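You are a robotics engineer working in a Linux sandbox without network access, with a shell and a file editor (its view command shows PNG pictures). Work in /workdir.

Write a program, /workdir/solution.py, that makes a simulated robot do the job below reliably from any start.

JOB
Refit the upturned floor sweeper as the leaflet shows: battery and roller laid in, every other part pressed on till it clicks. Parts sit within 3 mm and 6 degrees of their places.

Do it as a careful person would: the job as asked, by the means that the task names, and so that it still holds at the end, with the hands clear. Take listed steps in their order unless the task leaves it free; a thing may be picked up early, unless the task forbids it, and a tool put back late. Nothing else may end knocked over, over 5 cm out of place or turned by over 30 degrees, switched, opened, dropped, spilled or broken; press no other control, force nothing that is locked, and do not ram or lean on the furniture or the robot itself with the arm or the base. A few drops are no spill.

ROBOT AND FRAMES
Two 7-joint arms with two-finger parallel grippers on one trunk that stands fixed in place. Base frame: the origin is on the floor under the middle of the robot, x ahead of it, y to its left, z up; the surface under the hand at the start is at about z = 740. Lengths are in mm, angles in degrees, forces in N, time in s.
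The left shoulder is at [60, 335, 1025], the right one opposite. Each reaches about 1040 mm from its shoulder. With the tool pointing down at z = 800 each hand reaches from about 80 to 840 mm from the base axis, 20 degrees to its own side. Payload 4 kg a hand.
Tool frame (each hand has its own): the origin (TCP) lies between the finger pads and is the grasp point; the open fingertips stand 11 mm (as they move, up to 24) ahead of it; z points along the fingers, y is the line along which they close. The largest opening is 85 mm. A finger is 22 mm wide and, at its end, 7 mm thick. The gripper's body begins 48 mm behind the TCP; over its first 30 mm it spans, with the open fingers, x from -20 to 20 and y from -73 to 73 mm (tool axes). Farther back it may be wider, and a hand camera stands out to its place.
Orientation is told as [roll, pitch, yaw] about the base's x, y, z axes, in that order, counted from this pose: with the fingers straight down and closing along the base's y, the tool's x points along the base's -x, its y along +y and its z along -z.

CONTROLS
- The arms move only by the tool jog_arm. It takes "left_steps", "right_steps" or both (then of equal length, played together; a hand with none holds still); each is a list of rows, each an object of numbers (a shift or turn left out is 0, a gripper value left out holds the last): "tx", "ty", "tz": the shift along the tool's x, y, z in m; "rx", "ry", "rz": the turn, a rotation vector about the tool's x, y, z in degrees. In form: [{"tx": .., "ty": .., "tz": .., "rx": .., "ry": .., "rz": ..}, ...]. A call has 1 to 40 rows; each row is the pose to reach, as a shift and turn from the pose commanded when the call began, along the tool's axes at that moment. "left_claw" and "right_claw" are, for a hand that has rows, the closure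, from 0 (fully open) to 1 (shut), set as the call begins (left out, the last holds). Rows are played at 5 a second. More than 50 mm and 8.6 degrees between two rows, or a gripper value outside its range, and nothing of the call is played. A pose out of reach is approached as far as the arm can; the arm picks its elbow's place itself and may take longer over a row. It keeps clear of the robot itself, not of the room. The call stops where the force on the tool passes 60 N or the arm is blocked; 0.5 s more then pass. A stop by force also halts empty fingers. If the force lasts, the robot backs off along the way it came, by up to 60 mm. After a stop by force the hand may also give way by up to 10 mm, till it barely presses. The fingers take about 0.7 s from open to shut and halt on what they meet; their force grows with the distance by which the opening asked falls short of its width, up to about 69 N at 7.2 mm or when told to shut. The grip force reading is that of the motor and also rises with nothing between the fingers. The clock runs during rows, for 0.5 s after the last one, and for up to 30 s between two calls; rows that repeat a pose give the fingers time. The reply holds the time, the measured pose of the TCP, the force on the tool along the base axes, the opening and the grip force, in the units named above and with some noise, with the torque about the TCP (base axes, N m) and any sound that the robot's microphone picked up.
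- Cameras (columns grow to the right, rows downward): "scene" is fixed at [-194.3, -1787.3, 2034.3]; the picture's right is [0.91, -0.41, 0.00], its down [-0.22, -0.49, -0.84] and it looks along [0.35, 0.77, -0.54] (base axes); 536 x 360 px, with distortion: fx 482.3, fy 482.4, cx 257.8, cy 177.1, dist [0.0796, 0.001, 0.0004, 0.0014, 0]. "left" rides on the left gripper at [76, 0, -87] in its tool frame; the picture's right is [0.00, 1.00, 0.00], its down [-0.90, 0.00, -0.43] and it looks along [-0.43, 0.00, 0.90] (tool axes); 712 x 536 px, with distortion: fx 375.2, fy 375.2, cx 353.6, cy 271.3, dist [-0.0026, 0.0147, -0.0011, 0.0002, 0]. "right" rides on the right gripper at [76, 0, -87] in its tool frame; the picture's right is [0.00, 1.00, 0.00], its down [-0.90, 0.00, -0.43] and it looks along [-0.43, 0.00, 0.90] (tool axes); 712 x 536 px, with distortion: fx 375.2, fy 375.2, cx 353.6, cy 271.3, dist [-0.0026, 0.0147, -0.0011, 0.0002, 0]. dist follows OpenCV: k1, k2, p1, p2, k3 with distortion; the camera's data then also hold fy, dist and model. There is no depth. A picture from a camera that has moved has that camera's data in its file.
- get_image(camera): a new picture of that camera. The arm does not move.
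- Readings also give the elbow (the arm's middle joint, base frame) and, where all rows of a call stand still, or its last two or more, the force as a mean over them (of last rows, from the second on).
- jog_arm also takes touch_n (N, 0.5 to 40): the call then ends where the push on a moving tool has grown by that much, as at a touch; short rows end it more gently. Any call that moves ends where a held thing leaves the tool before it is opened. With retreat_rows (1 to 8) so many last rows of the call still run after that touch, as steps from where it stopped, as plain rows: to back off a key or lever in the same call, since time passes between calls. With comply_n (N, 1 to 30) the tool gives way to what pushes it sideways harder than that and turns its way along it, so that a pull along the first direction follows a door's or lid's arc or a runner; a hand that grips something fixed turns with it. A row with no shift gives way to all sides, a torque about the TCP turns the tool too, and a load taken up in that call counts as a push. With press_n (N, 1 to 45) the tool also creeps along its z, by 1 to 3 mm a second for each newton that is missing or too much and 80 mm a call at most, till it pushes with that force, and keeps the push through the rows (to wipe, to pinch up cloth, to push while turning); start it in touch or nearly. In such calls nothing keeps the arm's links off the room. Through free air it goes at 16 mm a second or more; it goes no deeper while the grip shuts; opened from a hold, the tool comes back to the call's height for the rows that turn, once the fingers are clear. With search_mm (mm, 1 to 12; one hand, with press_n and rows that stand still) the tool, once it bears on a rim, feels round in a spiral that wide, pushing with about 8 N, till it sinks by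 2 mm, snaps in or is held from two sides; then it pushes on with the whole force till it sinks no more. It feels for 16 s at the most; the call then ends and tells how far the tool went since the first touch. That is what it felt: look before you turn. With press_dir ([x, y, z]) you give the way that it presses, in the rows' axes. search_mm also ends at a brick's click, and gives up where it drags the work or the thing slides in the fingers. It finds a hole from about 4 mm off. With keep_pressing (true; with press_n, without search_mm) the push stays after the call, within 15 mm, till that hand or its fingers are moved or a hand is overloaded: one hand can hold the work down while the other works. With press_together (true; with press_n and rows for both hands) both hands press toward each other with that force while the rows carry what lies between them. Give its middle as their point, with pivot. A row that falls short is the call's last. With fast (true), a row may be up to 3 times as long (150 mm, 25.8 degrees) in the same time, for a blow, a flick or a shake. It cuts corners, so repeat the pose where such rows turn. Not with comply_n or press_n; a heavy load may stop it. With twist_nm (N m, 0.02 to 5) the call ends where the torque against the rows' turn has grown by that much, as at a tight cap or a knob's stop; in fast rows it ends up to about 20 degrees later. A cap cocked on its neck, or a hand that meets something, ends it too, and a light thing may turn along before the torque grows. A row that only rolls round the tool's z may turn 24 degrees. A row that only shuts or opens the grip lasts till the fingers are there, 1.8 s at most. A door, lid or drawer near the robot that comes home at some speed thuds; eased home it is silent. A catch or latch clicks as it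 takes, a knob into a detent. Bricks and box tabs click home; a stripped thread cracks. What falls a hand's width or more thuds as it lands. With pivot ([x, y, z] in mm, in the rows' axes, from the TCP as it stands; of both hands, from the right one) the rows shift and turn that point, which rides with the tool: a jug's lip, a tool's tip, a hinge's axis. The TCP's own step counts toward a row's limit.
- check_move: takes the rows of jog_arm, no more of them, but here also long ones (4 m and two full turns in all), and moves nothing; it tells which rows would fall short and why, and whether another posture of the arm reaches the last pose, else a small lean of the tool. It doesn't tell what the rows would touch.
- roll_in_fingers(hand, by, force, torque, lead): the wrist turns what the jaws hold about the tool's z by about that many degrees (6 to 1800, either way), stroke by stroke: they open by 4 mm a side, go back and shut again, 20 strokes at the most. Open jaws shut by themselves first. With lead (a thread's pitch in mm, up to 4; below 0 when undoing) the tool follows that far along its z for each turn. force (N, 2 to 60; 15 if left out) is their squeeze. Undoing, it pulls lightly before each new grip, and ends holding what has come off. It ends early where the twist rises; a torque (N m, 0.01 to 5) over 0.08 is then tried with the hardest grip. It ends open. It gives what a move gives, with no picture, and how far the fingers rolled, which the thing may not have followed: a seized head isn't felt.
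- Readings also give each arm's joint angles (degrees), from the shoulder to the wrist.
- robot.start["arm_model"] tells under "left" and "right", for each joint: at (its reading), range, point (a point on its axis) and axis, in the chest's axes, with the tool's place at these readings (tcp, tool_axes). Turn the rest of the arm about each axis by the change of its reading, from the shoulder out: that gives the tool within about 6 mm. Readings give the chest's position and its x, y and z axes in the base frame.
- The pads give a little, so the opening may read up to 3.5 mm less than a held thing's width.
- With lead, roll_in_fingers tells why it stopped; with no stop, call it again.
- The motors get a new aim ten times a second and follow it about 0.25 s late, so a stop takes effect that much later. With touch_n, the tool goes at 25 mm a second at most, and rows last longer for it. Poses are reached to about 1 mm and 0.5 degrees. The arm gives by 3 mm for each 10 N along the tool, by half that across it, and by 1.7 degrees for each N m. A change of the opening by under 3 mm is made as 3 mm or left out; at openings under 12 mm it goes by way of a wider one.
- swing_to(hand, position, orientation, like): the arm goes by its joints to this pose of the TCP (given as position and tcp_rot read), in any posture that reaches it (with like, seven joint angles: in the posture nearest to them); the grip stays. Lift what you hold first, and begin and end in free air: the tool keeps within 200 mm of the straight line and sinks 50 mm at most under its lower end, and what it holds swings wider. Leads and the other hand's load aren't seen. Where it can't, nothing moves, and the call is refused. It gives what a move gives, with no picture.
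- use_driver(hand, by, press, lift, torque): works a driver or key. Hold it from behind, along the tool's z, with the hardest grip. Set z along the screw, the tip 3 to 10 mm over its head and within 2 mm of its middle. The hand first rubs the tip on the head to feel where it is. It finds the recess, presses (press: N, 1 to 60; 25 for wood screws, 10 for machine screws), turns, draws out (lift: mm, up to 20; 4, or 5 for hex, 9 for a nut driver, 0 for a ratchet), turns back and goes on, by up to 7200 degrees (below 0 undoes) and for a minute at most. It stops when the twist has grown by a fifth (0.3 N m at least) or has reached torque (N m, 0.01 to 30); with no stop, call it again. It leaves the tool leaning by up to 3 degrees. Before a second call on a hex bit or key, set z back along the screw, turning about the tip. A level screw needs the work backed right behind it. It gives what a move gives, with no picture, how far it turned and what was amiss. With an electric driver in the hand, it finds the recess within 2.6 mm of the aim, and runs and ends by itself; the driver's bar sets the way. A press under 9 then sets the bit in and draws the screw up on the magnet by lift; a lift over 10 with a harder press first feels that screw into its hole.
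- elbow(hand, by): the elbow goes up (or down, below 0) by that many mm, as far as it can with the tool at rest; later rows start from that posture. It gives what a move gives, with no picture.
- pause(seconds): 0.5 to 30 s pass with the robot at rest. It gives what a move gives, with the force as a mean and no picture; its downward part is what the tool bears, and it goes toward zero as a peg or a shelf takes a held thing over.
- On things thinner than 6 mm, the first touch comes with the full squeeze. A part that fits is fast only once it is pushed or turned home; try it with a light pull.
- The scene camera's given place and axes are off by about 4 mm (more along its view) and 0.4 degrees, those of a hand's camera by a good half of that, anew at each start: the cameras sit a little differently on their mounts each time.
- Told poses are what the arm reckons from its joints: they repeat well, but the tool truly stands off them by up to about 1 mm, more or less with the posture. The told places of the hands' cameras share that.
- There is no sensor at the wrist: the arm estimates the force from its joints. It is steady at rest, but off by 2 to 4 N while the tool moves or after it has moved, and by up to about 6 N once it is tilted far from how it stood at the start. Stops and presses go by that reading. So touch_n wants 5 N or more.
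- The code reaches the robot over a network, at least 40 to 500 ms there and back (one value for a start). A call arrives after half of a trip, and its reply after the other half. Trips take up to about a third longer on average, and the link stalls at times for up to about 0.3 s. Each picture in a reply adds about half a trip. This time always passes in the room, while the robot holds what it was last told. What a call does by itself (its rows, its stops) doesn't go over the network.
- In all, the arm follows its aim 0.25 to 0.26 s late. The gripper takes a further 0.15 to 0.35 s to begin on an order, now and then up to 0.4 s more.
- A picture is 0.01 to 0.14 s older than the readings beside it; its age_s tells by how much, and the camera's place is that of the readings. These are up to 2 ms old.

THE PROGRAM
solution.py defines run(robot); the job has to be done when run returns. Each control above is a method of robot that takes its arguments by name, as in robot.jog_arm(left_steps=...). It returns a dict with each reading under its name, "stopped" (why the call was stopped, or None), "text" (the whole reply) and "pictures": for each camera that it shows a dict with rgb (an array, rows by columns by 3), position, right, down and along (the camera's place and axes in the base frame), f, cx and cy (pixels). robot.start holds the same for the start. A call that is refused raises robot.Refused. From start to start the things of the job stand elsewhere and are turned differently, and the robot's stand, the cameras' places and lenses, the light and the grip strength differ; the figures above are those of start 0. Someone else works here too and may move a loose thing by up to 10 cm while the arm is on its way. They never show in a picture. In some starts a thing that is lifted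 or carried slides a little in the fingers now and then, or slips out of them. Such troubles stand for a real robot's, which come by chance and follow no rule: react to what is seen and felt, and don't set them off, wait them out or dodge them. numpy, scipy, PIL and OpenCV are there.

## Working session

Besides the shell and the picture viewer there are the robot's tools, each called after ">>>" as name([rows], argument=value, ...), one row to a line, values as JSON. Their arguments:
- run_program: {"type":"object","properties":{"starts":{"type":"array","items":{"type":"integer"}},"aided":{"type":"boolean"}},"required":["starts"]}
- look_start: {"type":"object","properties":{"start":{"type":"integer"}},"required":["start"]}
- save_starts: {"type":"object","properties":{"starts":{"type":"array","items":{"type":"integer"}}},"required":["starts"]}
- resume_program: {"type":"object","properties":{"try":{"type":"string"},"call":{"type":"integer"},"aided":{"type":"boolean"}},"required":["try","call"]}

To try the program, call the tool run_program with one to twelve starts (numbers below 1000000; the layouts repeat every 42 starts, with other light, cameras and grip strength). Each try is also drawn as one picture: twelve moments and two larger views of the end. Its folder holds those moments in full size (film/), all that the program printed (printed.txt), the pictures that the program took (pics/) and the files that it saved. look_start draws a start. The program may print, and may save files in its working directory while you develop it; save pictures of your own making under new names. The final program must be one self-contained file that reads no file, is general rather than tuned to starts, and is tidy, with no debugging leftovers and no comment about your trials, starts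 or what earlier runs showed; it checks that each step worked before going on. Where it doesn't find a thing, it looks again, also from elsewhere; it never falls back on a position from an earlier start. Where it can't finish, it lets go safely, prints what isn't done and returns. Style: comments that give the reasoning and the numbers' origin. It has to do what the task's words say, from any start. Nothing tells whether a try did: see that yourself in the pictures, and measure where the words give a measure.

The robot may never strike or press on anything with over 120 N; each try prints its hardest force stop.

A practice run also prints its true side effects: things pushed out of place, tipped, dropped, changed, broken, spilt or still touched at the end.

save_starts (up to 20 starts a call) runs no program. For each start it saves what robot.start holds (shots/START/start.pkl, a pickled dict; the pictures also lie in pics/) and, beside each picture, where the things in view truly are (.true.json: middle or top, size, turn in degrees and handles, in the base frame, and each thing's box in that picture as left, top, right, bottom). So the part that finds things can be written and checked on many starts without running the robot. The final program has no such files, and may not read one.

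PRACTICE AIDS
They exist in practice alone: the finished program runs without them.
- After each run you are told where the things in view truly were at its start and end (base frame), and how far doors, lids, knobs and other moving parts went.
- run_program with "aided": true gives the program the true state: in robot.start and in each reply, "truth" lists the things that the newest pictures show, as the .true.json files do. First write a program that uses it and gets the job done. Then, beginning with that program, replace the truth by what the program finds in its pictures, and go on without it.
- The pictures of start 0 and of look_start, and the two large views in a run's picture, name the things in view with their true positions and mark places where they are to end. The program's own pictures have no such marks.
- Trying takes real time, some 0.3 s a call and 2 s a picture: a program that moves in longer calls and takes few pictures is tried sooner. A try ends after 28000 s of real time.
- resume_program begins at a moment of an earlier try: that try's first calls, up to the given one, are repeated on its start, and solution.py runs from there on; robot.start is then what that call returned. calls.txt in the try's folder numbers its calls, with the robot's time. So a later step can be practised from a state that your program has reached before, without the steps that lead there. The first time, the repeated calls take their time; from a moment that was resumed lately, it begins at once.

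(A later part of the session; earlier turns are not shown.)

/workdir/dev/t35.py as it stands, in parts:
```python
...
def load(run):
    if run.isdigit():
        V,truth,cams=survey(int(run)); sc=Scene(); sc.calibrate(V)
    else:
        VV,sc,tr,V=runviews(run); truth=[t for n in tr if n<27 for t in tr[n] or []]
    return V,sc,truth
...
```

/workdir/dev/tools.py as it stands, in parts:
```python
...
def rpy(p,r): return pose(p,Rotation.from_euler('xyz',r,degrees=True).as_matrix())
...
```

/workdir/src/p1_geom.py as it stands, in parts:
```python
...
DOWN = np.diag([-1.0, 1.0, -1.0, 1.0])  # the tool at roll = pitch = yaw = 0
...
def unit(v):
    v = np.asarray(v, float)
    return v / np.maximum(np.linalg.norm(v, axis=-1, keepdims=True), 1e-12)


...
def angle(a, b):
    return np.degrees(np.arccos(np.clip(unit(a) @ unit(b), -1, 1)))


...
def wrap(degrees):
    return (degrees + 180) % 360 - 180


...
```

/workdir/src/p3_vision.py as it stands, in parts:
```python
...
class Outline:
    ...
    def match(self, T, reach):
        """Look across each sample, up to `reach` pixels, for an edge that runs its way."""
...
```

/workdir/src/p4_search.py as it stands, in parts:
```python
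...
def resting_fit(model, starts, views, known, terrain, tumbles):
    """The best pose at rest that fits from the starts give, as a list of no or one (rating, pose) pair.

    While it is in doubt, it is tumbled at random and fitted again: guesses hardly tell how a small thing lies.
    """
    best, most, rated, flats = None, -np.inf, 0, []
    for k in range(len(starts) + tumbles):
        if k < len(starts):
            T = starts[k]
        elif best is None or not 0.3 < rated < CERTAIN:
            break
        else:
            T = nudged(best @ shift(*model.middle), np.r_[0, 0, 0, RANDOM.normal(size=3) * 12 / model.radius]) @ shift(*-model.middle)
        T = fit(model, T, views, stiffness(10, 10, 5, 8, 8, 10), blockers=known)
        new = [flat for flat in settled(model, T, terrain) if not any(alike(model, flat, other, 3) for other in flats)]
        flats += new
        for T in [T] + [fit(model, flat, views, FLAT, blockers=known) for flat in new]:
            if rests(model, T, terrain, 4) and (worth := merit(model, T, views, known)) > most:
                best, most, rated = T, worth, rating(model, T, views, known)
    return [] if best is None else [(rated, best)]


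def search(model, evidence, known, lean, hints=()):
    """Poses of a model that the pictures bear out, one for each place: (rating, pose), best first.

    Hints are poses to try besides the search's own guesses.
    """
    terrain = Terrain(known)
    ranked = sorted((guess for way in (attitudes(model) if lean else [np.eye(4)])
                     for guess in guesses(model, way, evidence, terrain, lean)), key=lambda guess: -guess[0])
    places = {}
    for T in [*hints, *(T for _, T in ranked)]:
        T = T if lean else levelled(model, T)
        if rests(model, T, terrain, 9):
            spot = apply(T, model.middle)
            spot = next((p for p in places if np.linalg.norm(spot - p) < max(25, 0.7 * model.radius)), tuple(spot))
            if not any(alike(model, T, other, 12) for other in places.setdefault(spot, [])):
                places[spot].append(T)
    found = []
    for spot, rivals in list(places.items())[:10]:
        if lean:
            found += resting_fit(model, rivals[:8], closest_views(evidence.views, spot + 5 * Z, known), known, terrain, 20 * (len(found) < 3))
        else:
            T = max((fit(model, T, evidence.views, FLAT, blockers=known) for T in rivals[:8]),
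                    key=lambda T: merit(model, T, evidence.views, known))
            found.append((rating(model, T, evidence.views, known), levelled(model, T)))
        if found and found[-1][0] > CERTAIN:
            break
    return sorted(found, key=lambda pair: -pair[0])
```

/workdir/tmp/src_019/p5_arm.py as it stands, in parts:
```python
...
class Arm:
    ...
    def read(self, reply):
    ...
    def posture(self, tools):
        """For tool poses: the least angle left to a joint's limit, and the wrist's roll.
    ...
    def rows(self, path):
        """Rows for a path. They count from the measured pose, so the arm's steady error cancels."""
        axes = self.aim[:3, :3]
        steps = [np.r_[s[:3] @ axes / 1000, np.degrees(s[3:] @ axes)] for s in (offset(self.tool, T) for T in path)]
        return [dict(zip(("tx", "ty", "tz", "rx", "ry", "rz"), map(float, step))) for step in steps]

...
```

```bash
cd /workdir && sed -i 's/not 0.3 < rated < CERTAIN/not 0.2 < rated < CERTAIN/; s/20 \* (len(found) < 3)/30 * (len(found) < 2)/' src/p4_search.py && cat > dev/t41.py <<'EOF'
exec(open('/workdir/dev/tools.py').read())
import re
src=open('/workdir/src/p5_arm.py').read()
class R: pass
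def mkarm(run,side):
    r=R(); r.start=pickle.load(open(f'/workdir/runs/{run}/start.pkl','rb')); return Arm(r,side)
def allj(arm,tools,outs):
    self=arm
    reach = tools[:, :3, 3] - self.hand * tools[:, :3, 2] - self.shoulder
    span, line = np.linalg.norm(reach, axis=1, keepdims=True), unit(reach)
    foot = (self.upper ** 2 - self.fore ** 2 + span ** 2) / (2 * span)
    height = np.sqrt((self.upper ** 2 - foot ** 2).clip(1e-6))
    up = unit(Z - line[:, 2:] * line)
    out = np.radians(outs)[:, None, None]
    elbow = foot * line + height * (np.cos(out) * up + np.sin(out) * self.sign * np.cross(up, line))
    fore = unit(reach - elbow); hinge = unit(np.cross(elbow, fore))
    wrist = np.stack([np.cross(hinge, fore), hinge, fore], 2) @ (tools[:, :3, :3] * (-1, -1, 1))
    j4, j6 = np.degrees(np.arccos(np.clip([(unit(elbow) * fore).sum(2), wrist[..., 2, 2]], -1, 1)))
    j5 = self.sign * np.degrees(np.arctan2(wrist[..., 1, 2], wrist[..., 0, 2]))
    j7 = self.sign * np.degrees(np.arctan2(wrist[..., 2, 1], -wrist[..., 2, 0]))
    return np.stack([j4,j5,j6,j7],-1)
if __name__=='__main__':
  outs=np.arange(-90,91,1.0); rows=[]
  for d in sorted(glob.glob('/workdir/runs/01[68]*')):
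    run=d.split('/')[-1]; arms={s[0]:mkarm(run,s) for s in('left','right')}
    for l in open(d+'/log.txt'):
        m=re.match(r'(\d+) jog_arm (\w) .* p=(\[.*?\]) r=(\[.*?\]) .* j=(\[.*?\])',l)
        if not m: continue
        T=rpy(eval(m[3]),eval(m[4]))@DOWN; j=np.array(eval(m[5]),float); a=arms[m[2]]
        jj=j.copy()
        if j[2]<0: jj[1:]=wrap(j[1]+180),-j[2],wrap(j[3]+180)
        J=allj(a,T[None],outs)[:,0]; e=(wrap(J-jj)**2*[1,.3,1,.3]).sum(1); k=e.argmin()
        rows.append((run,int(m[1]),m[2],outs[k],round(e[k]**.5,1),j,angle(T[:3,2],-Z),a.posture(T[None])[0][0],allj(a,T[None],[5,20,35])[:,0]))
  o=np.array([r[3] for r in rows]); print(len(o),np.percentile(o,[0,1,5,25,50,75,95,99,100]))
  last=None
  for r in rows:
    if (r[5][2]<22 or abs(r[5][1])>100 or r[3]<-15 or r[3]>55) and (last is None or last[0]!=r[0] or r[1]-last[1]>6): print(r[:6],round(r[6]),round(r[7]),r[8][:,1:3].round().tolist()); last=r
EOF
OMP_NUM_THREADS=1 python dev/t41.py | sed 's/np.float64//g; s/array//'
```

```text
2154 [-88.   -65.47 -42.   -13.    -2.     7.    25.    51.    66.  ]
('016_start0', 54, 'l', (-2.0), (1.2), ([110.,  54.,  15., 109.])) 40 34 [[67.0, 21.0], [80.0, 34.0], [88.0, 48.0]]
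('016_start0', 74, 'r', (12.0), (1.7), ([122., -12.,  12., 121.])) 40 18 [[-39.0, 15.0], [28.0, 13.0], [63.0, 24.0]]
('016_start0', 92, 'l', (3.0), (1.8), ([119.,   8.,   5., 131.])) 40 21 [[30.0, 6.0], [76.0, 18.0], [86.0, 32.0]]
('016_start0', 111, 'l', (57.0), (2.0), ([68.,  6., 11., 68.])) 60 27 [[-94.0, 37.0], [-82.0, 27.0], [-64.0, 18.0]]
('016_start0', 118, 'l', (-47.0), (2.6), ([ 36.,  16.,  60., -96.])) 61 19 [[71.0, 73.0], [85.0, 78.0], [99.0, 82.0]]
('016_start0', 148, 'r', (65.0), (2.3), ([87., 11., 24., 82.])) 60 35 [[-81.0, 54.0], [-69.0, 43.0], [-52.0, 32.0]]
('016_start0', 155, 'r', (-62.0), (3.8), ([ 110.,   26.,   -3., -110.])) 61 14 [[107.0, 59.0], [111.0, 72.0], [116.0, 85.0]]
('016_start0', 177, 'l', (-5.0), (2.2), ([100.,  -1.,   3., -14.])) 33 25 [[72.0, 9.0], [88.0, 22.0], [95.0, 35.0]]
('016_start0', 187, 'l', (-24.0), (2.1), ([  51.,  -25.,   74., -105.])) 12 34 [[5.0, 71.0], [20.0, 73.0], [35.0, 76.0]]
('016_start0', 257, 'r', (39.0), (1.2), ([104., -28.,  12., 128.])) 55 13 [[-82.0, 39.0], [-70.0, 26.0], [-43.0, 15.0]]
('016_start1', 74, 'l', (-20.0), (2.6), ([  78.,  -22.,   62., -117.])) 0 32 [[5.0, 60.0], [22.0, 63.0], [37.0, 68.0]]
('016_start1', 82, 'l', (-20.0), (2.2), ([  76.,  -25.,   65., -114.])) 4 37 [[1.0, 62.0], [18.0, 63.0], [33.0, 68.0]]
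('016_start1', 89, 'l', (-19.0), (2.0), ([  73.,  -23.,   70., -116.])) 4 37 [[1.0, 67.0], [17.0, 69.0], [31.0, 73.0]]
('016_start1', 115, 'l', (-25.0), (2.0), ([  74.,  -24.,   76., -112.])) 0 37 [[4.0, 73.0], [18.0, 75.0], [31.0, 79.0]]
('016_start1', 126, 'l', (-20.0), (1.5), ([ 70., -16.,  84., -98.])) 0 33 [[4.0, 82.0], [17.0, 84.0], [29.0, 88.0]]
('016_start1', 137, 'r', (-17.0), (1.6), ([ 65., -14.,  85., -20.])) 0 31 [[4.0, 84.0], [17.0, 86.0], [29.0, 90.0]]
('016_start1', 146, 'l', (-16.0), (2.3), ([ 67., -15.,  77., -60.])) 0 39 [[4.0, 77.0], [18.0, 78.0], [32.0, 82.0]]
('016_start1', 177, 'l', (-19.0), (2.1), ([ 94., -20.,  58., -17.])) 0 53 [[6.0, 56.0], [22.0, 59.0], [37.0, 65.0]]
('016_start1', 184, 'l', (-18.0), (2.1), ([ 97., -23.,  51., -15.])) 1 50 [[6.0, 49.0], [25.0, 52.0], [40.0, 59.0]]
('016_start1', 199, 'r', (-62.0), (1.9), ([ 82., -10.,  29., -53.])) 56 39 [[81.0, 60.0], [91.0, 71.0], [101.0, 82.0]]
('016_start1', 206, 'r', (-14.0), (0.5), ([  93., -104.,   62.,  -38.])) 60 34 [[-96.0, 46.0], [-87.0, 34.0], [-75.0, 22.0]]
('016_start1', 216, 'r', (-14.0), (1.9), ([117.,  -6.,   9., -17.])) 30 30 [[63.0, 20.0], [78.0, 33.0], [85.0, 47.0]]
('016_start1', 223, 'r', (-14.0), (3.2), ([120.,  -7.,   6., -18.])) 30 26 [[72.0, 19.0], [83.0, 33.0], [88.0, 48.0]]
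('016_start1', 230, 'l', (-58.0), (3.2), ([ 52., -13.,  69., -82.])) 46 31 [[51.0, 80.0], [65.0, 86.0], [78.0, 93.0]]
('016_start1', 237, 'l', (-18.0), (0.4), ([ 61., -47.,  92., -29.])) 45 36 [[-28.0, 84.0], [-15.0, 81.0], [-1.0, 79.0]]
('016_start1', 244, 'l', (-42.0), (2.2), ([100., -15.,  34., -72.])) 34 40 [[55.0, 50.0], [67.0, 61.0], [77.0, 73.0]]
('016_start1', 279, 'r', (-18.0), (1.2), ([ 97., -23.,  49.,   8.])) 1 49 [[7.0, 46.0], [26.0, 50.0], [42.0, 57.0]]
('016_start10', 12, 'l', (-16.0), (0.7), ([  70.,  -13.,   83., -100.])) 0 34 [[4.0, 82.0], [17.0, 83.0], [29.0, 87.0]]
('016_start10', 36, 'r', (1.0), (1.9), ([126.,  12.,   3., 124.])) 40 20 [[55.0, 6.0], [82.0, 20.0], [88.0, 34.0]]
('016_start10', 82, 'l', (-19.0), (0.7), ([102., -19.,  48.,  -7.])) 3 43 [[11.0, 47.0], [29.0, 51.0], [44.0, 59.0]]
('016_start10', 104, 'r', (-2.0), (0.6), ([137., -39.,  15., -40.])) 13 8 [[-13.0, 12.0], [46.0, 17.0], [66.0, 30.0]]
('016_start10', 114, 'r', (-24.0), (2.0), ([  67.,  -25.,   67., -113.])) 1 37 [[6.0, 65.0], [22.0, 67.0], [37.0, 71.0]]
('016_start10', 121, 'r', (-23.0), (1.7), ([  68.,  -25.,   65., -112.])) 0 38 [[6.0, 62.0], [22.0, 65.0], [37.0, 69.0]]
('016_start10', 159, 'l', (-65.0), (0.9), ([ 76.,  -9.,  24., -77.])) 60 31 [[89.0, 58.0], [99.0, 68.0], [109.0, 78.0]]
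('016_start10', 166, 'l', (48.0), (2.3), ([ 84., -38.,  20., 116.])) 61 35 [[-89.0, 49.0], [-78.0, 38.0], [-62.0, 27.0]]
('016_start10', 183, 'l', (-23.0), (0.9), ([ 80., -28.,  61., -46.])) 3 58 [[3.0, 56.0], [20.0, 58.0], [36.0, 63.0]]
('016_start10', 192, 'l', (-25.0), (1.4), ([ 56., -24.,  70., -74.])) 3 40 [[8.0, 68.0], [24.0, 70.0], [38.0, 74.0]]
('016_start10', 199, 'l', (-26.0), (0.7), ([ 58., -25.,  67., -74.])) 4 42 [[9.0, 64.0], [25.0, 67.0], [40.0, 71.0]]
('016_start10', 216, 'l', (4.0), (4.6), ([124., -24.,   4., 168.])) 40 16 [[-2.0, 3.0], [79.0, 15.0], [87.0, 29.0]]
('016_start10', 236, 'r', (0.0), (2.1), ([113.,  32.,   8.,  98.])) 40 28 [[54.0, 12.0], [77.0, 25.0], [86.0, 39.0]]
('016_start2', 34, 'r', (9.0), (1.9), ([124., -25.,   6., 176.])) 40 15 [[-53.0, 8.0], [59.0, 10.0], [80.0, 24.0]]
('016_start2', 76, 'l', (-40.0), (2.5), ([ 64., -40.,  75., -97.])) 0 42 [[5.0, 67.0], [21.0, 70.0], [36.0, 74.0]]
('016_start2', 83, 'l', (-40.0), (2.4), ([ 65., -41.,  73., -96.])) 0 43 [[5.0, 65.0], [21.0, 67.0], [36.0, 71.0]]
('016_start2', 98, 'l', (-23.0), (1.3), ([100., -78.,  84.,   7.])) 55 46 [[-61.0, 61.0], [-48.0, 50.0], [-31.0, 42.0]]
('016_start2', 114, 'l', (-36.0), (1.5), ([ 88., -40.,  88.,   3.])) 30 44 [[-10.0, 74.0], [3.0, 73.0], [16.0, 75.0]]
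('016_start2', 121, 'l', (-77.0), (1.5), ([102., -53.,  18., -43.])) 60 21 [[95.0, 61.0], [102.0, 74.0], [109.0, 87.0]]
('016_start2', 128, 'l', (-38.0), (1.2), ([ 108., -112.,   88.,  -28.])) 59 32 [[-98.0, 51.0], [-93.0, 37.0], [-86.0, 24.0]]
('016_start2', 135, 'l', (-27.0), (1.7), ([109., -39.,  17.,   8.])) 31 36 [[58.0, 24.0], [74.0, 36.0], [83.0, 50.0]]
('016_start2', 142, 'l', (-21.0), (2.6), ([112., -42.,   8.,  11.])) 32 34 [[76.0, 20.0], [86.0, 34.0], [92.0, 48.0]]
('016_start2', 155, 'l', (-6.0), (1.8), ([118.,  -4.,  10., 131.])) 39 27 [[45.0, 15.0], [70.0, 27.0], [80.0, 41.0]]
('016_start2', 171, 'l', (-65.0), (2.2), ([ 87., -61.,  23., -20.])) 48 35 [[85.0, 42.0], [95.0, 53.0], [104.0, 64.0]]
('016_start2', 178, 'l', (-33.0), (0.7), ([ 43., -66., 100., -42.])) 45 28 [[-33.0, 88.0], [-19.0, 85.0], [-5.0, 84.0]]
('016_start2', 185, 'l', (-27.0), (1.0), ([65., -3., 62., 91.])) 25 44 [[32.0, 67.0], [46.0, 73.0], [59.0, 80.0]]
('016_start2', 215, 'l', (10.0), (1.7), ([114., -16.,   6., 167.])) 40 18 [[-50.0, 8.0], [58.0, 10.0], [80.0, 23.0]]
('016_start2', 226, 'r', (6.0), (2.7), ([112.,   6.,   8., 137.])) 39 24 [[-5.0, 8.0], [63.0, 16.0], [80.0, 29.0]]
('016_start2', 249, 'l', (5.0), (2.7), ([111.,  19.,   7., 120.])) 40 27 [[22.0, 8.0], [70.0, 18.0], [83.0, 32.0]]
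('016_start2', 272, 'l', (3.0), (0.3), ([112.,  19.,   4., 119.])) 40 27 [[39.0, 5.0], [80.0, 18.0], [89.0, 32.0]]
('016_start3', 10, 'l', (-23.0), (2.2), ([ 71., -19.,  84., -96.])) 0 33 [[5.0, 82.0], [17.0, 84.0], [29.0, 88.0]]
('016_start3', 33, 'l', (-17.0), (3.0), ([ 42., -17.,  80., -23.])) 0 24 [[5.0, 80.0], [20.0, 82.0], [34.0, 84.0]]
('016_start3', 40, 'l', (-18.0), (1.9), ([ 45., -19.,  74., -22.])) 0 28 [[5.0, 74.0], [21.0, 75.0], [36.0, 78.0]]
('016_start3', 96, 'l', (-24.0), (1.1), ([102., -78.,  84.,   8.])) 55 44 [[-62.0, 60.0], [-50.0, 49.0], [-32.0, 40.0]]
('016_start3', 113, 'l', (-21.0), (0.8), ([ 70., -17.,  84., 117.])) 0 33 [[4.0, 82.0], [17.0, 84.0], [29.0, 88.0]]
('016_start3', 121, 'l', (-29.0), (1.9), ([ 78., -23.,  84.,  20.])) 0 35 [[4.0, 80.0], [17.0, 82.0], [28.0, 86.0]]
('016_start3', 132, 'r', (-16.0), (1.8), ([  70.,  -13.,   83., -100.])) 0 33 [[5.0, 83.0], [17.0, 84.0], [29.0, 88.0]]
('016_start3', 152, 'l', (-26.0), (1.7), ([ 77., -27.,  65.,  18.])) 0 53 [[6.0, 61.0], [22.0, 64.0], [37.0, 69.0]]
('016_start3', 163, 'l', (-30.0), (1.0), ([102., -44.,  79.,  -8.])) 30 44 [[-18.0, 63.0], [-4.0, 60.0], [11.0, 61.0]]
('016_start3', 170, 'l', (-14.0), (0.7), ([  71., -104.,   54.,  128.])) 60 31 [[-92.0, 41.0], [-79.0, 31.0], [-61.0, 22.0]]
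('016_start3', 178, 'l', (-23.0), (0.7), ([ 35., -24.,  69.,  35.])) 22 19 [[6.0, 67.0], [22.0, 69.0], [38.0, 71.0]]
('016_start3', 185, 'l', (-72.0), (2.6), ([ 47., -14.,  49., -80.])) 60 30 [[74.0, 66.0], [88.0, 72.0], [102.0, 79.0]]
('016_start3', 195, 'l', (-2.0), (1.3), ([110.,  57.,  16.,  96.])) 30 36 [[67.0, 22.0], [80.0, 36.0], [88.0, 49.0]]
('016_start3', 212, 'r', (-16.0), (1.5), ([  68.,   68.,   45., -126.])) 61 34 [[86.0, 58.0], [98.0, 68.0], [109.0, 77.0]]
('016_start3', 219, 'r', (60.0), (0.9), ([ 77.,  -6.,  16., -91.])) 61 37 [[-90.0, 47.0], [-78.0, 37.0], [-62.0, 27.0]]
('016_start3', 242, 'l', (-15.0), (1.2), ([104.,  52.,  10.,  82.])) 34 35 [[82.0, 27.0], [90.0, 41.0], [96.0, 54.0]]
('016_start3', 286, 'l', (10.0), (4.3), ([115.,   9.,   5., 142.])) 40 20 [[-45.0, 6.0], [66.0, 11.0], [83.0, 25.0]]
('016_start3', 296, 'l', (6.0), (1.1), ([111.,  33.,   9., 105.])) 39 29 [[28.0, 9.0], [69.0, 20.0], [82.0, 34.0]]
('016_start3', 318, 'r', (16.0), (1.0), ([115.,  59.,  11.,  87.])) 39 24 [[-6.0, 6.0], [68.0, 15.0], [82.0, 29.0]]
('016_start5', 23, 'r', (-16.0), (1.2), ([  70.,  -13.,   83., -100.])) 0 33 [[4.0, 82.0], [17.0, 84.0], [29.0, 88.0]]
('016_start5', 34, 'r', (9.0), (2.5), ([118., -14.,   8., 164.])) 40 20 [[-37.0, 9.0], [53.0, 12.0], [76.0, 25.0]]
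('016_start5', 53, 'l', (-5.0), (2.2), ([123.,  64.,   5., 103.])) 40 23 [[82.0, 16.0], [88.0, 30.0], [92.0, 45.0]]
('016_start5', 73, 'l', (-6.0), (1.2), ([113.,  -8.,  19.,  22.])) 16 30 [[25.0, 21.0], [54.0, 30.0], [69.0, 42.0]]
('016_start5', 85, 'l', (-16.0), (1.2), ([63., 17., 43., 18.])) 32 47 [[44.0, 49.0], [60.0, 56.0], [74.0, 64.0]]
('016_start5', 95, 'l', (-19.0), (0.7), ([ 58., -20.,  70., -80.])) 11 42 [[5.0, 68.0], [20.0, 70.0], [35.0, 74.0]]
('016_start5', 102, 'l', (-21.0), (1.7), ([  58.,  -22.,   72., -109.])) 0 41 [[5.0, 70.0], [20.0, 72.0], [35.0, 76.0]]
('016_start5', 109, 'l', (-22.0), (1.6), ([  59.,  -21.,   72., -109.])) 1 42 [[6.0, 70.0], [21.0, 72.0], [36.0, 76.0]]
('016_start5', 163, 'l', (-51.0), (2.6), ([ 44.,  12.,  52., -93.])) 60 27 [[73.0, 67.0], [87.0, 73.0], [100.0, 79.0]]
('016_start5', 170, 'l', (39.0), (1.5), ([ 81., -70.,  17., -46.])) 60 30 [[-98.0, 41.0], [-89.0, 30.0], [-76.0, 19.0]]
('016_start5', 178, 'l', (-11.0), (1.8), ([105.,  14.,  16., -42.])) 30 37 [[53.0, 25.0], [71.0, 37.0], [81.0, 50.0]]
('016_start5', 185, 'l', (-14.0), (1.8), ([107.,  14.,  10., -43.])) 31 35 [[67.0, 22.0], [80.0, 35.0], [89.0, 49.0]]
('016_start5', 197, 'r', (-22.0), (1.3), ([ 63.,  50.,  47., -95.])) 57 42 [[76.0, 61.0], [89.0, 70.0], [101.0, 79.0]]
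('016_start5', 205, 'r', (51.0), (2.3), ([ 76., -23.,  15., -83.])) 60 33 [[-90.0, 43.0], [-79.0, 33.0], [-61.0, 22.0]]
('016_start5', 213, 'r', (1.0), (0.6), ([104.,  46.,  21., -70.])) 31 36 [[53.0, 23.0], [71.0, 35.0], [81.0, 48.0]]
('016_start5', 224, 'l', (-16.0), (1.6), ([ 84., -12.,  43., -25.])) 13 53 [[19.0, 44.0], [38.0, 50.0], [54.0, 58.0]]
('016_start5', 233, 'l', (-23.0), (1.7), ([ 50.,  -7.,  57., -44.])) 22 33 [[25.0, 60.0], [42.0, 63.0], [57.0, 69.0]]
('016_start5', 240, 'l', (-23.0), (2.3), ([ 52.,  -7.,  54., -45.])) 22 35 [[26.0, 57.0], [43.0, 61.0], [58.0, 67.0]]
('016_start5', 247, 'l', (-22.0), (2.9), ([ 52.,  -6.,  59., -45.])) 22 34 [[24.0, 62.0], [41.0, 66.0], [56.0, 71.0]]
('016_start5', 259, 'l', (-18.0), (1.2), ([  72.,  -38.,   62., -120.])) 24 34 [[-12.0, 55.0], [6.0, 55.0], [24.0, 57.0]]
('018_start48', 10, 'l', (-22.0), (1.5), ([ 70., -18.,  84., -96.])) 0 33 [[4.0, 82.0], [17.0, 84.0], [29.0, 88.0]]
('018_start48', 23, 'r', (-19.0), (1.7), ([ 71., -16.,  83., -98.])) 0 33 [[4.0, 82.0], [17.0, 84.0], [29.0, 87.0]]
('018_start49', 10, 'l', (-19.0), (1.1), ([ 70., -15.,  84., -98.])) 0 33 [[4.0, 82.0], [17.0, 84.0], [29.0, 88.0]]
('018_start55', 10, 'l', (-18.0), (1.5), ([ 71., -14.,  83., -99.])) 0 34 [[5.0, 82.0], [17.0, 83.0], [29.0, 87.0]]
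('018_start56', 12, 'l', (-22.0), (0.3), ([ 70., -18.,  84., -97.])) 0 33 [[4.0, 82.0], [17.0, 84.0], [29.0, 88.0]]
('018_start56', 25, 'r', (-26.0), (1.2), ([ 70., -21.,  85., -94.])) 0 33 [[4.0, 82.0], [17.0, 84.0], [29.0, 88.0]]
('018_start56', 32, 'l', (-21.0), (0.7), ([ 65., -22.,  66.,  16.])) 1 50 [[6.0, 63.0], [22.0, 65.0], [37.0, 70.0]]
('018_start56', 39, 'l', (-21.0), (0.6), ([ 56., -21.,  73., -11.])) 0 41 [[5.0, 71.0], [20.0, 73.0], [35.0, 76.0]]
('018_start56', 81, 'l', (-49.0), (4.4), ([ 14., -37.,  80., -46.])) 15 3 [[17.0, 76.0], [33.0, 77.0], [48.0, 79.0]]
('018_start56', 88, 'l', (-26.0), (1.7), ([ 42., -58.,  63., -11.])) 30 28 [[-24.0, 54.0], [-6.0, 52.0], [12.0, 52.0]]
('018_start56', 96, 'l', (-39.0), (0.8), ([ 80., -40.,  65., -88.])) 3 47 [[8.0, 56.0], [25.0, 59.0], [40.0, 65.0]]
('018_start56', 103, 'l', (-38.0), (0.7), ([ 82., -41.,  62., -86.])) 4 47 [[8.0, 53.0], [25.0, 56.0], [41.0, 62.0]]
('018_start56', 110, 'l', (-34.0), (1.4), ([ 88., -44.,  55., -82.])) 7 39 [[6.0, 44.0], [26.0, 48.0], [43.0, 54.0]]
('018_start56', 121, 'l', (-16.0), (0.5), ([ 52., -15.,  84.,   4.])) 1 33 [[4.0, 83.0], [18.0, 84.0], [32.0, 88.0]]
('018_start56', 163, 'l', (-31.0), (0.5), ([ 51., -26.,  75., -53.])) 6 36 [[11.0, 72.0], [26.0, 75.0], [41.0, 79.0]]
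('018_start56', 170, 'l', (-49.0), (1.1), ([ 45., -45.,  60., -72.])) 23 30 [[19.0, 54.0], [36.0, 57.0], [53.0, 61.0]]
('018_start56', 178, 'l', (-41.0), (1.2), ([ 57., -58.,  44., -61.])) 31 36 [[10.0, 32.0], [34.0, 35.0], [54.0, 41.0]]
('018_start56', 185, 'l', (-41.0), (1.4), ([ 41., -19.,  52.,  41.])) 30 27 [[37.0, 54.0], [53.0, 58.0], [69.0, 63.0]]
('018_start56', 193, 'l', (-53.0), (1.2), ([ 38., -33.,  57., -45.])) 30 23 [[35.0, 56.0], [52.0, 60.0], [67.0, 65.0]]
('018_start56', 200, 'l', (-25.0), (1.8), ([ 41., -58.,  64., -11.])) 31 27 [[-26.0, 55.0], [-8.0, 53.0], [11.0, 53.0]]
('018_start56', 226, 'l', (-23.0), (0.7), ([ 89., -70.,  91.,   7.])) 55 54 [[-52.0, 71.0], [-39.0, 63.0], [-24.0, 56.0]]
('018_start56', 251, 'l', (-28.0), (0.8), ([ 79., -25.,  88.,  12.])) 30 34 [[-1.0, 82.0], [11.0, 83.0], [23.0, 86.0]]
('018_start56', 261, 'l', (-55.0), (1.9), ([108., -52.,  -4., -25.])) 60 13 [[108.0, 56.0], [112.0, 69.0], [117.0, 81.0]]
('018_start59', 10, 'l', (-24.0), (1.4), ([ 71., -20.,  84., -95.])) 0 33 [[4.0, 82.0], [17.0, 84.0], [29.0, 87.0]]
('018_start59', 28, 'l', (-18.0), (0.3), ([ 55., -19.,  73.,   2.])) 1 40 [[5.0, 71.0], [20.0, 73.0], [35.0, 77.0]]
('018_start59', 35, 'l', (-21.0), (0.9), ([ 34., -20.,  88., -20.])) 0 18 [[5.0, 87.0], [19.0, 88.0], [34.0, 90.0]]
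('018_start59', 46, 'l', (-25.0), (1.0), ([ 26., -29., 100., -18.])) 14 10 [[-1.0, 98.0], [13.0, 98.0], [27.0, 100.0]]
('018_start59', 53, 'l', (-62.0), (1.7), ([  66.,  -24.,   81., -108.])) 45 22 [[36.0, 86.0], [48.0, 92.0], [60.0, 99.0]]
('018_start59', 60, 'l', (-24.0), (0.7), ([102., -76.,  73., -22.])) 46 40 [[-58.0, 50.0], [-42.0, 40.0], [-19.0, 33.0]]
('018_start59', 67, 'l', (-39.0), (2.3), ([ 88., -18.,  17., -36.])) 44 39 [[74.0, 37.0], [86.0, 48.0], [95.0, 60.0]]
('018_start59', 78, 'r', (-17.0), (1.1), ([ 64., -18.,  61., -81.])) 5 48 [[7.0, 60.0], [24.0, 62.0], [39.0, 67.0]]
('018_start59', 85, 'r', (-18.0), (2.0), ([  58.,  -17.,   74., -105.])) 0 41 [[5.0, 73.0], [20.0, 75.0], [35.0, 78.0]]
('018_start59', 101, 'l', (-1.0), (1.3), ([119., -17.,   4., 154.])) 40 21 [[45.0, 6.0], [79.0, 19.0], [87.0, 34.0]]
('018_start59', 126, 'l', (-18.0), (0.9), ([ 97., -21.,  50.,  19.])) 1 49 [[8.0, 48.0], [27.0, 52.0], [42.0, 59.0]]
('018_start59', 152, 'l', (-3.0), (9.5), ([129.,  22.,   2., 108.])) 40 17 [[79.0, 9.0], [87.0, 24.0], [90.0, 39.0]]
('018_start59', 173, 'l', (-22.0), (0.7), ([104., -49.,  70., -26.])) 30 41 [[-27.0, 55.0], [-11.0, 51.0], [7.0, 50.0]]
('018_start59', 180, 'l', (-78.0), (1.6), ([ 53., -22.,  48., -78.])) 60 36 [[76.0, 66.0], [89.0, 73.0], [102.0, 81.0]]
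('018_start59', 187, 'l', (-19.0), (0.5), ([  84., -112.,   58.,  -44.])) 59 29 [[-102.0, 40.0], [-94.0, 29.0], [-84.0, 18.0]]
('018_start59', 195, 'l', (-21.0), (0.9), ([ 48., -21.,  75.,  23.])) 11 32 [[5.0, 74.0], [20.0, 75.0], [35.0, 78.0]]
('018_start59', 205, 'l', (-21.0), (1.4), ([ 86., -17.,  46., -17.])) 15 52 [[18.0, 47.0], [37.0, 52.0], [52.0, 60.0]]
('018_start59', 212, 'l', (-21.0), (1.1), ([ 88., -19.,  40., -17.])) 15 50 [[21.0, 40.0], [41.0, 46.0], [56.0, 55.0]]
('018_start59', 220, 'l', (-22.0), (1.3), ([ 67., -22.,  70., -16.])) 0 47 [[5.0, 68.0], [20.0, 70.0], [35.0, 74.0]]
('018_start59', 227, 'l', (-21.0), (1.4), ([ 64., -20.,  74., -17.])) 0 43 [[5.0, 72.0], [20.0, 74.0], [34.0, 78.0]]
('018_start59', 235, 'r', (-56.0), (2.6), ([128., -14., -20., -68.])) 60 5 [[117.0, 64.0], [118.0, 77.0], [120.0, 90.0]]
('018_start59', 248, 'r', (-20.0), (1.0), ([  91.,  -25.,   53., -101.])) 1 44 [[5.0, 49.0], [24.0, 52.0], [40.0, 59.0]]
('018_start59', 280, 'l', (-1.0), (0.9), ([110.,  37.,  17.,  86.])) 40 33 [[51.0, 21.0], [70.0, 33.0], [81.0, 46.0]]
('018_start59', 305, 'l', (-30.0), (1.0), ([ 46., -56.,  97., -40.])) 33 32 [[-25.0, 86.0], [-11.0, 84.0], [3.0, 83.0]]
('018_start59', 315, 'l', (-36.0), (1.9), ([ 36., -30.,  72., -24.])) 14 19 [[13.0, 70.0], [29.0, 72.0], [44.0, 75.0]]
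('018_start59', 336, 'l', (-37.0), (1.5), ([ 86., -40.,  64., -40.])) 1 56 [[6.0, 53.0], [23.0, 56.0], [39.0, 62.0]]
('018_start59', 346, 'l', (-46.0), (1.6), ([ 37., -44.,  87., -73.])) 0 20 [[5.0, 81.0], [20.0, 82.0], [35.0, 85.0]]
('018_start59', 355, 'l', (-45.0), (2.2), ([ 36., -43.,  89., -74.])) 0 19 [[5.0, 84.0], [19.0, 85.0], [34.0, 87.0]]
('018_start59', 362, 'l', (-44.0), (2.2), ([ 31., -42.,  93., -76.])) 0 14 [[5.0, 89.0], [19.0, 89.0], [34.0, 91.0]]
('018_start59', 371, 'l', (-4.0), (1.1), ([104.,   0.,  11., 130.])) 40 32 [[38.0, 13.0], [69.0, 24.0], [81.0, 37.0]]
('018_start64', 10, 'l', (-19.0), (1.2), ([ 70., -16.,  84., -98.])) 0 33 [[4.0, 82.0], [17.0, 84.0], [29.0, 88.0]]
('018_start64', 23, 'r', (-17.0), (0.9), ([ 70., -14.,  83., -99.])) 0 33 [[4.0, 82.0], [17.0, 84.0], [29.0, 87.0]]
('018_start69', 10, 'l', (-20.0), (1.2), ([ 70., -16.,  84., -98.])) 0 33 [[4.0, 82.0], [17.0, 84.0], [29.0, 88.0]]
('018_start71', 77, 'r', (-17.0), (1.8), ([ 49., -17.,  73., -92.])) 1 32 [[5.0, 72.0], [21.0, 74.0], [36.0, 77.0]]
('018_start71', 108, 'l', (-19.0), (1.7), ([ 68., -32.,  27., -72.])) 32 32 [[17.0, 25.0], [44.0, 30.0], [64.0, 37.0]]
('018_start71', 115, 'l', (-23.0), (2.5), ([46.,  8., 66., -5.])) 30 29 [[37.0, 72.0], [52.0, 76.0], [66.0, 82.0]]
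('018_start71', 124, 'r', (8.0), (1.4), ([114., -17.,  14., 122.])) 40 21 [[-27.0, 15.0], [33.0, 15.0], [63.0, 26.0]]
('018_start71', 145, 'r', (-20.0), (1.9), ([ 49., -35.,  74., -91.])) 15 32 [[-10.0, 70.0], [6.0, 69.0], [22.0, 71.0]]
('018_start71', 152, 'r', (-19.0), (2.3), ([ 51., -35.,  71., -91.])) 15 34 [[-10.0, 67.0], [6.0, 67.0], [22.0, 68.0]]
('018_start71', 175, 'l', (-59.0), (2.4), ([103.,  11.,  12., -99.])) 61 22 [[94.0, 62.0], [101.0, 75.0], [108.0, 87.0]]
('018_start71', 198, 'l', (-15.0), (1.8), ([ 95.,  14.,  18., -49.])) 32 39 [[56.0, 28.0], [73.0, 39.0], [84.0, 52.0]]
('018_start71', 220, 'r', (58.0), (1.3), ([62.,  4., 16., 72.])) 60 33 [[-87.0, 38.0], [-73.0, 29.0], [-52.0, 21.0]]
('018_start71', 227, 'r', (-44.0), (3.1), ([ 35.,  20.,  58., -95.])) 61 17 [[71.0, 70.0], [86.0, 75.0], [100.0, 79.0]]
('018_start71', 292, 'r', (0.0), (5.9), ([129.,  25.,   2., 110.])) 40 17 [[74.0, 6.0], [87.0, 21.0], [90.0, 36.0]]
('018_start71', 319, 'l', (0.0), (1.5), ([120.,  48.,   7.,  81.])) 40 25 [[66.0, 11.0], [82.0, 25.0], [88.0, 40.0]]
('018_start72', 10, 'l', (-16.0), (1.7), ([  70.,  -13.,   83., -100.])) 0 33 [[4.0, 83.0], [17.0, 84.0], [29.0, 88.0]]
```

```bash
cd /workdir && python - <<'EOF'
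import glob,re
for d in sorted(glob.glob('runs/01[468]*')):
    L=open(d+'/log.txt').read().splitlines(); cur=None; out=[]
    for i,l in enumerate(L):
        if l.startswith('# route'): cur='roller' if l.startswith('# route roller left') or l.startswith('# route roller right') else None; seat=None
        if cur and l.startswith('# error'): seat=1
        if cur and seat and l.startswith('# down'):
            a=[x for x in L[:i] if re.match(r'\d+ jog',x)][-2:]
            g=lambda x:re.search(r' r=(\[.*?\]) F=(\[.*?\])',x).groups()
            out.append(f"   {a[1].split()[0]} {l[7:]} r {g(a[0])[0]} -> {g(a[1])[0]} F {g(a[0])[1]} -> {g(a[1])[1]}")
    if out: print(d); print('\n'.join(out))
EOF
```

```text
runs/014_start10
   101 [0.3, 0.0, -0.3] r [-2.4, 1.8, 91.3] -> [-2.4, 1.8, 91.3] F [1.4, -0.2, -1.1] -> [-0.1, 0.9, 0.1]
runs/014_start2
   74 [-0.3, 0.2, -0.1] r [-0.5, 0.0, -93.5] -> [-0.5, 0.0, -93.5] F [-3.0, -1.4, 0.8] -> [-0.8, 0.2, 2.4]
runs/014_start3
   77 [0.3, 0.0, 0.5] r [0.3, 3.9, 87.9] -> [0.3, 3.9, 87.9] F [-0.2, 0.3, 1.4] -> [-0.1, 1.4, 0.7]
   95 [0.3, 0.2, -6.2] r [0.6, 0.5, -91.4] -> [0.8, 0.1, -91.5] F [-1.0, 1.9, -1.1] -> [-1.3, 0.2, 0.7]
   113 [0.0, 0.1, -5.8] r [-0.2, 0.4, -92.1] -> [-0.1, -0.2, -92.2] F [-1.5, -0.2, -0.9] -> [0.3, 0.5, 1.1]
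   145 [-0.5, -1.2, -5.5] r [0.2, 1.2, -93.6] -> [0.2, 1.1, -93.6] F [0.8, 1.1, 0.5] -> [-1.3, 0.3, -0.1]
runs/014_start5
   75 [-0.0, -0.0, -6.8] r [-1.8, 3.9, -89.5] -> [-1.7, 3.2, -89.6] F [-1.7, -1.1, -1.4] -> [-1.1, -0.3, 1.0]
runs/016_start0
   78 [-0.4, 0.6, 0.7] r [-1.2, 0.4, 94.2] -> [-1.2, 0.4, 94.2] F [-1.3, 0.1, 1.8] -> [-1.8, -0.2, 3.1]
runs/016_start1
   86 [-0.2, -0.1, -1.0] r [-3.7, -1.6, -79.6] -> [-3.6, -1.6, -79.6] F [-0.5, -0.2, -1.5] -> [1.1, -1.3, -0.1]
runs/016_start10
   95 [-0.1, 0.3, -0.1] r [-2.9, 1.6, 91.1] -> [-2.9, 1.6, 91.1] F [0.7, 0.3, 0.5] -> [0.7, 0.6, 0.4]
runs/016_start2
   82 [-0.4, 0.3, 0.0] r [-0.3, -0.3, -93.4] -> [-0.3, -0.3, -93.4] F [-0.8, 0.8, 2.1] -> [-2.7, -1.3, 3.4]
runs/016_start3
   81 [0.1, 0.5, 0.5] r [1.9, 0.8, 88.9] -> [1.9, 0.8, 88.8] F [-0.6, -0.2, -0.3] -> [0.3, 0.1, 0.2]
runs/016_start5
   107 [-0.1, -0.3, 0.0] r [0.9, 0.5, -89.6] -> [0.9, 0.5, -89.6] F [-1.5, -1.9, -0.6] -> [-1.1, -0.4, -0.7]
runs/018_start56
   101 [-0.2, 0.8, -4.3] r [3.8, 0.3, -87.9] -> [3.8, -0.8, -88.2] F [0.4, -1.7, -2.0] -> [0.6, -1.3, -1.0]
   108 [-0.7, 0.4, -5.7] r [4.4, 0.2, -88.1] -> [4.3, 0.3, -88.0] F [1.5, -0.1, -2.8] -> [0.4, -0.3, 0.1]
   142 [-0.1, 0.2, -6.1] r [7.4, -0.3, 89.7] -> [7.4, -1.5, 89.8] F [-0.9, -0.5, -0.7] -> [-0.2, -1.1, -1.5]
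   149 [-0.9, -0.4, -6.7] r [7.8, -0.1, 89.8] -> [7.6, -1.5, 90.1] F [-0.6, -0.5, -1.9] -> [-0.7, 0.1, -0.9]
   158 [-0.2, -0.4, -5.7] r [7.5, 0.0, 88.4] -> [7.5, -1.3, 88.7] F [-0.5, 0.1, -2.1] -> [-0.1, -0.5, -1.8]
   167 [1.2, -0.6, -4.9] r [20.7, 9.9, -74.1] -> [20.9, 9.2, -74.1] F [2.1, -1.2, -2.2] -> [0.7, -1.0, 3.8]
   212 [-0.2, 0.2, 0.2] r [-2.2, 0.2, 86.7] -> [-2.2, 0.2, 86.7] F [0.6, -1.2, -1.0] -> [0.6, -1.9, -0.3]
runs/018_start59
   137 [-0.6, 0.2, -1.6] r [-1.2, 1.4, 88.3] -> [-1.1, 1.3, 88.4] F [0.0, 0.3, 0.6] -> [0.2, -1.3, 4.2]
runs/018_start71
   132 [-0.3, -0.3, 0.4] r [-0.9, 16.3, 93.6] -> [-0.8, 16.3, 93.6] F [-0.9, -0.7, -0.8] -> [-2.2, -0.6, -1.1]
```

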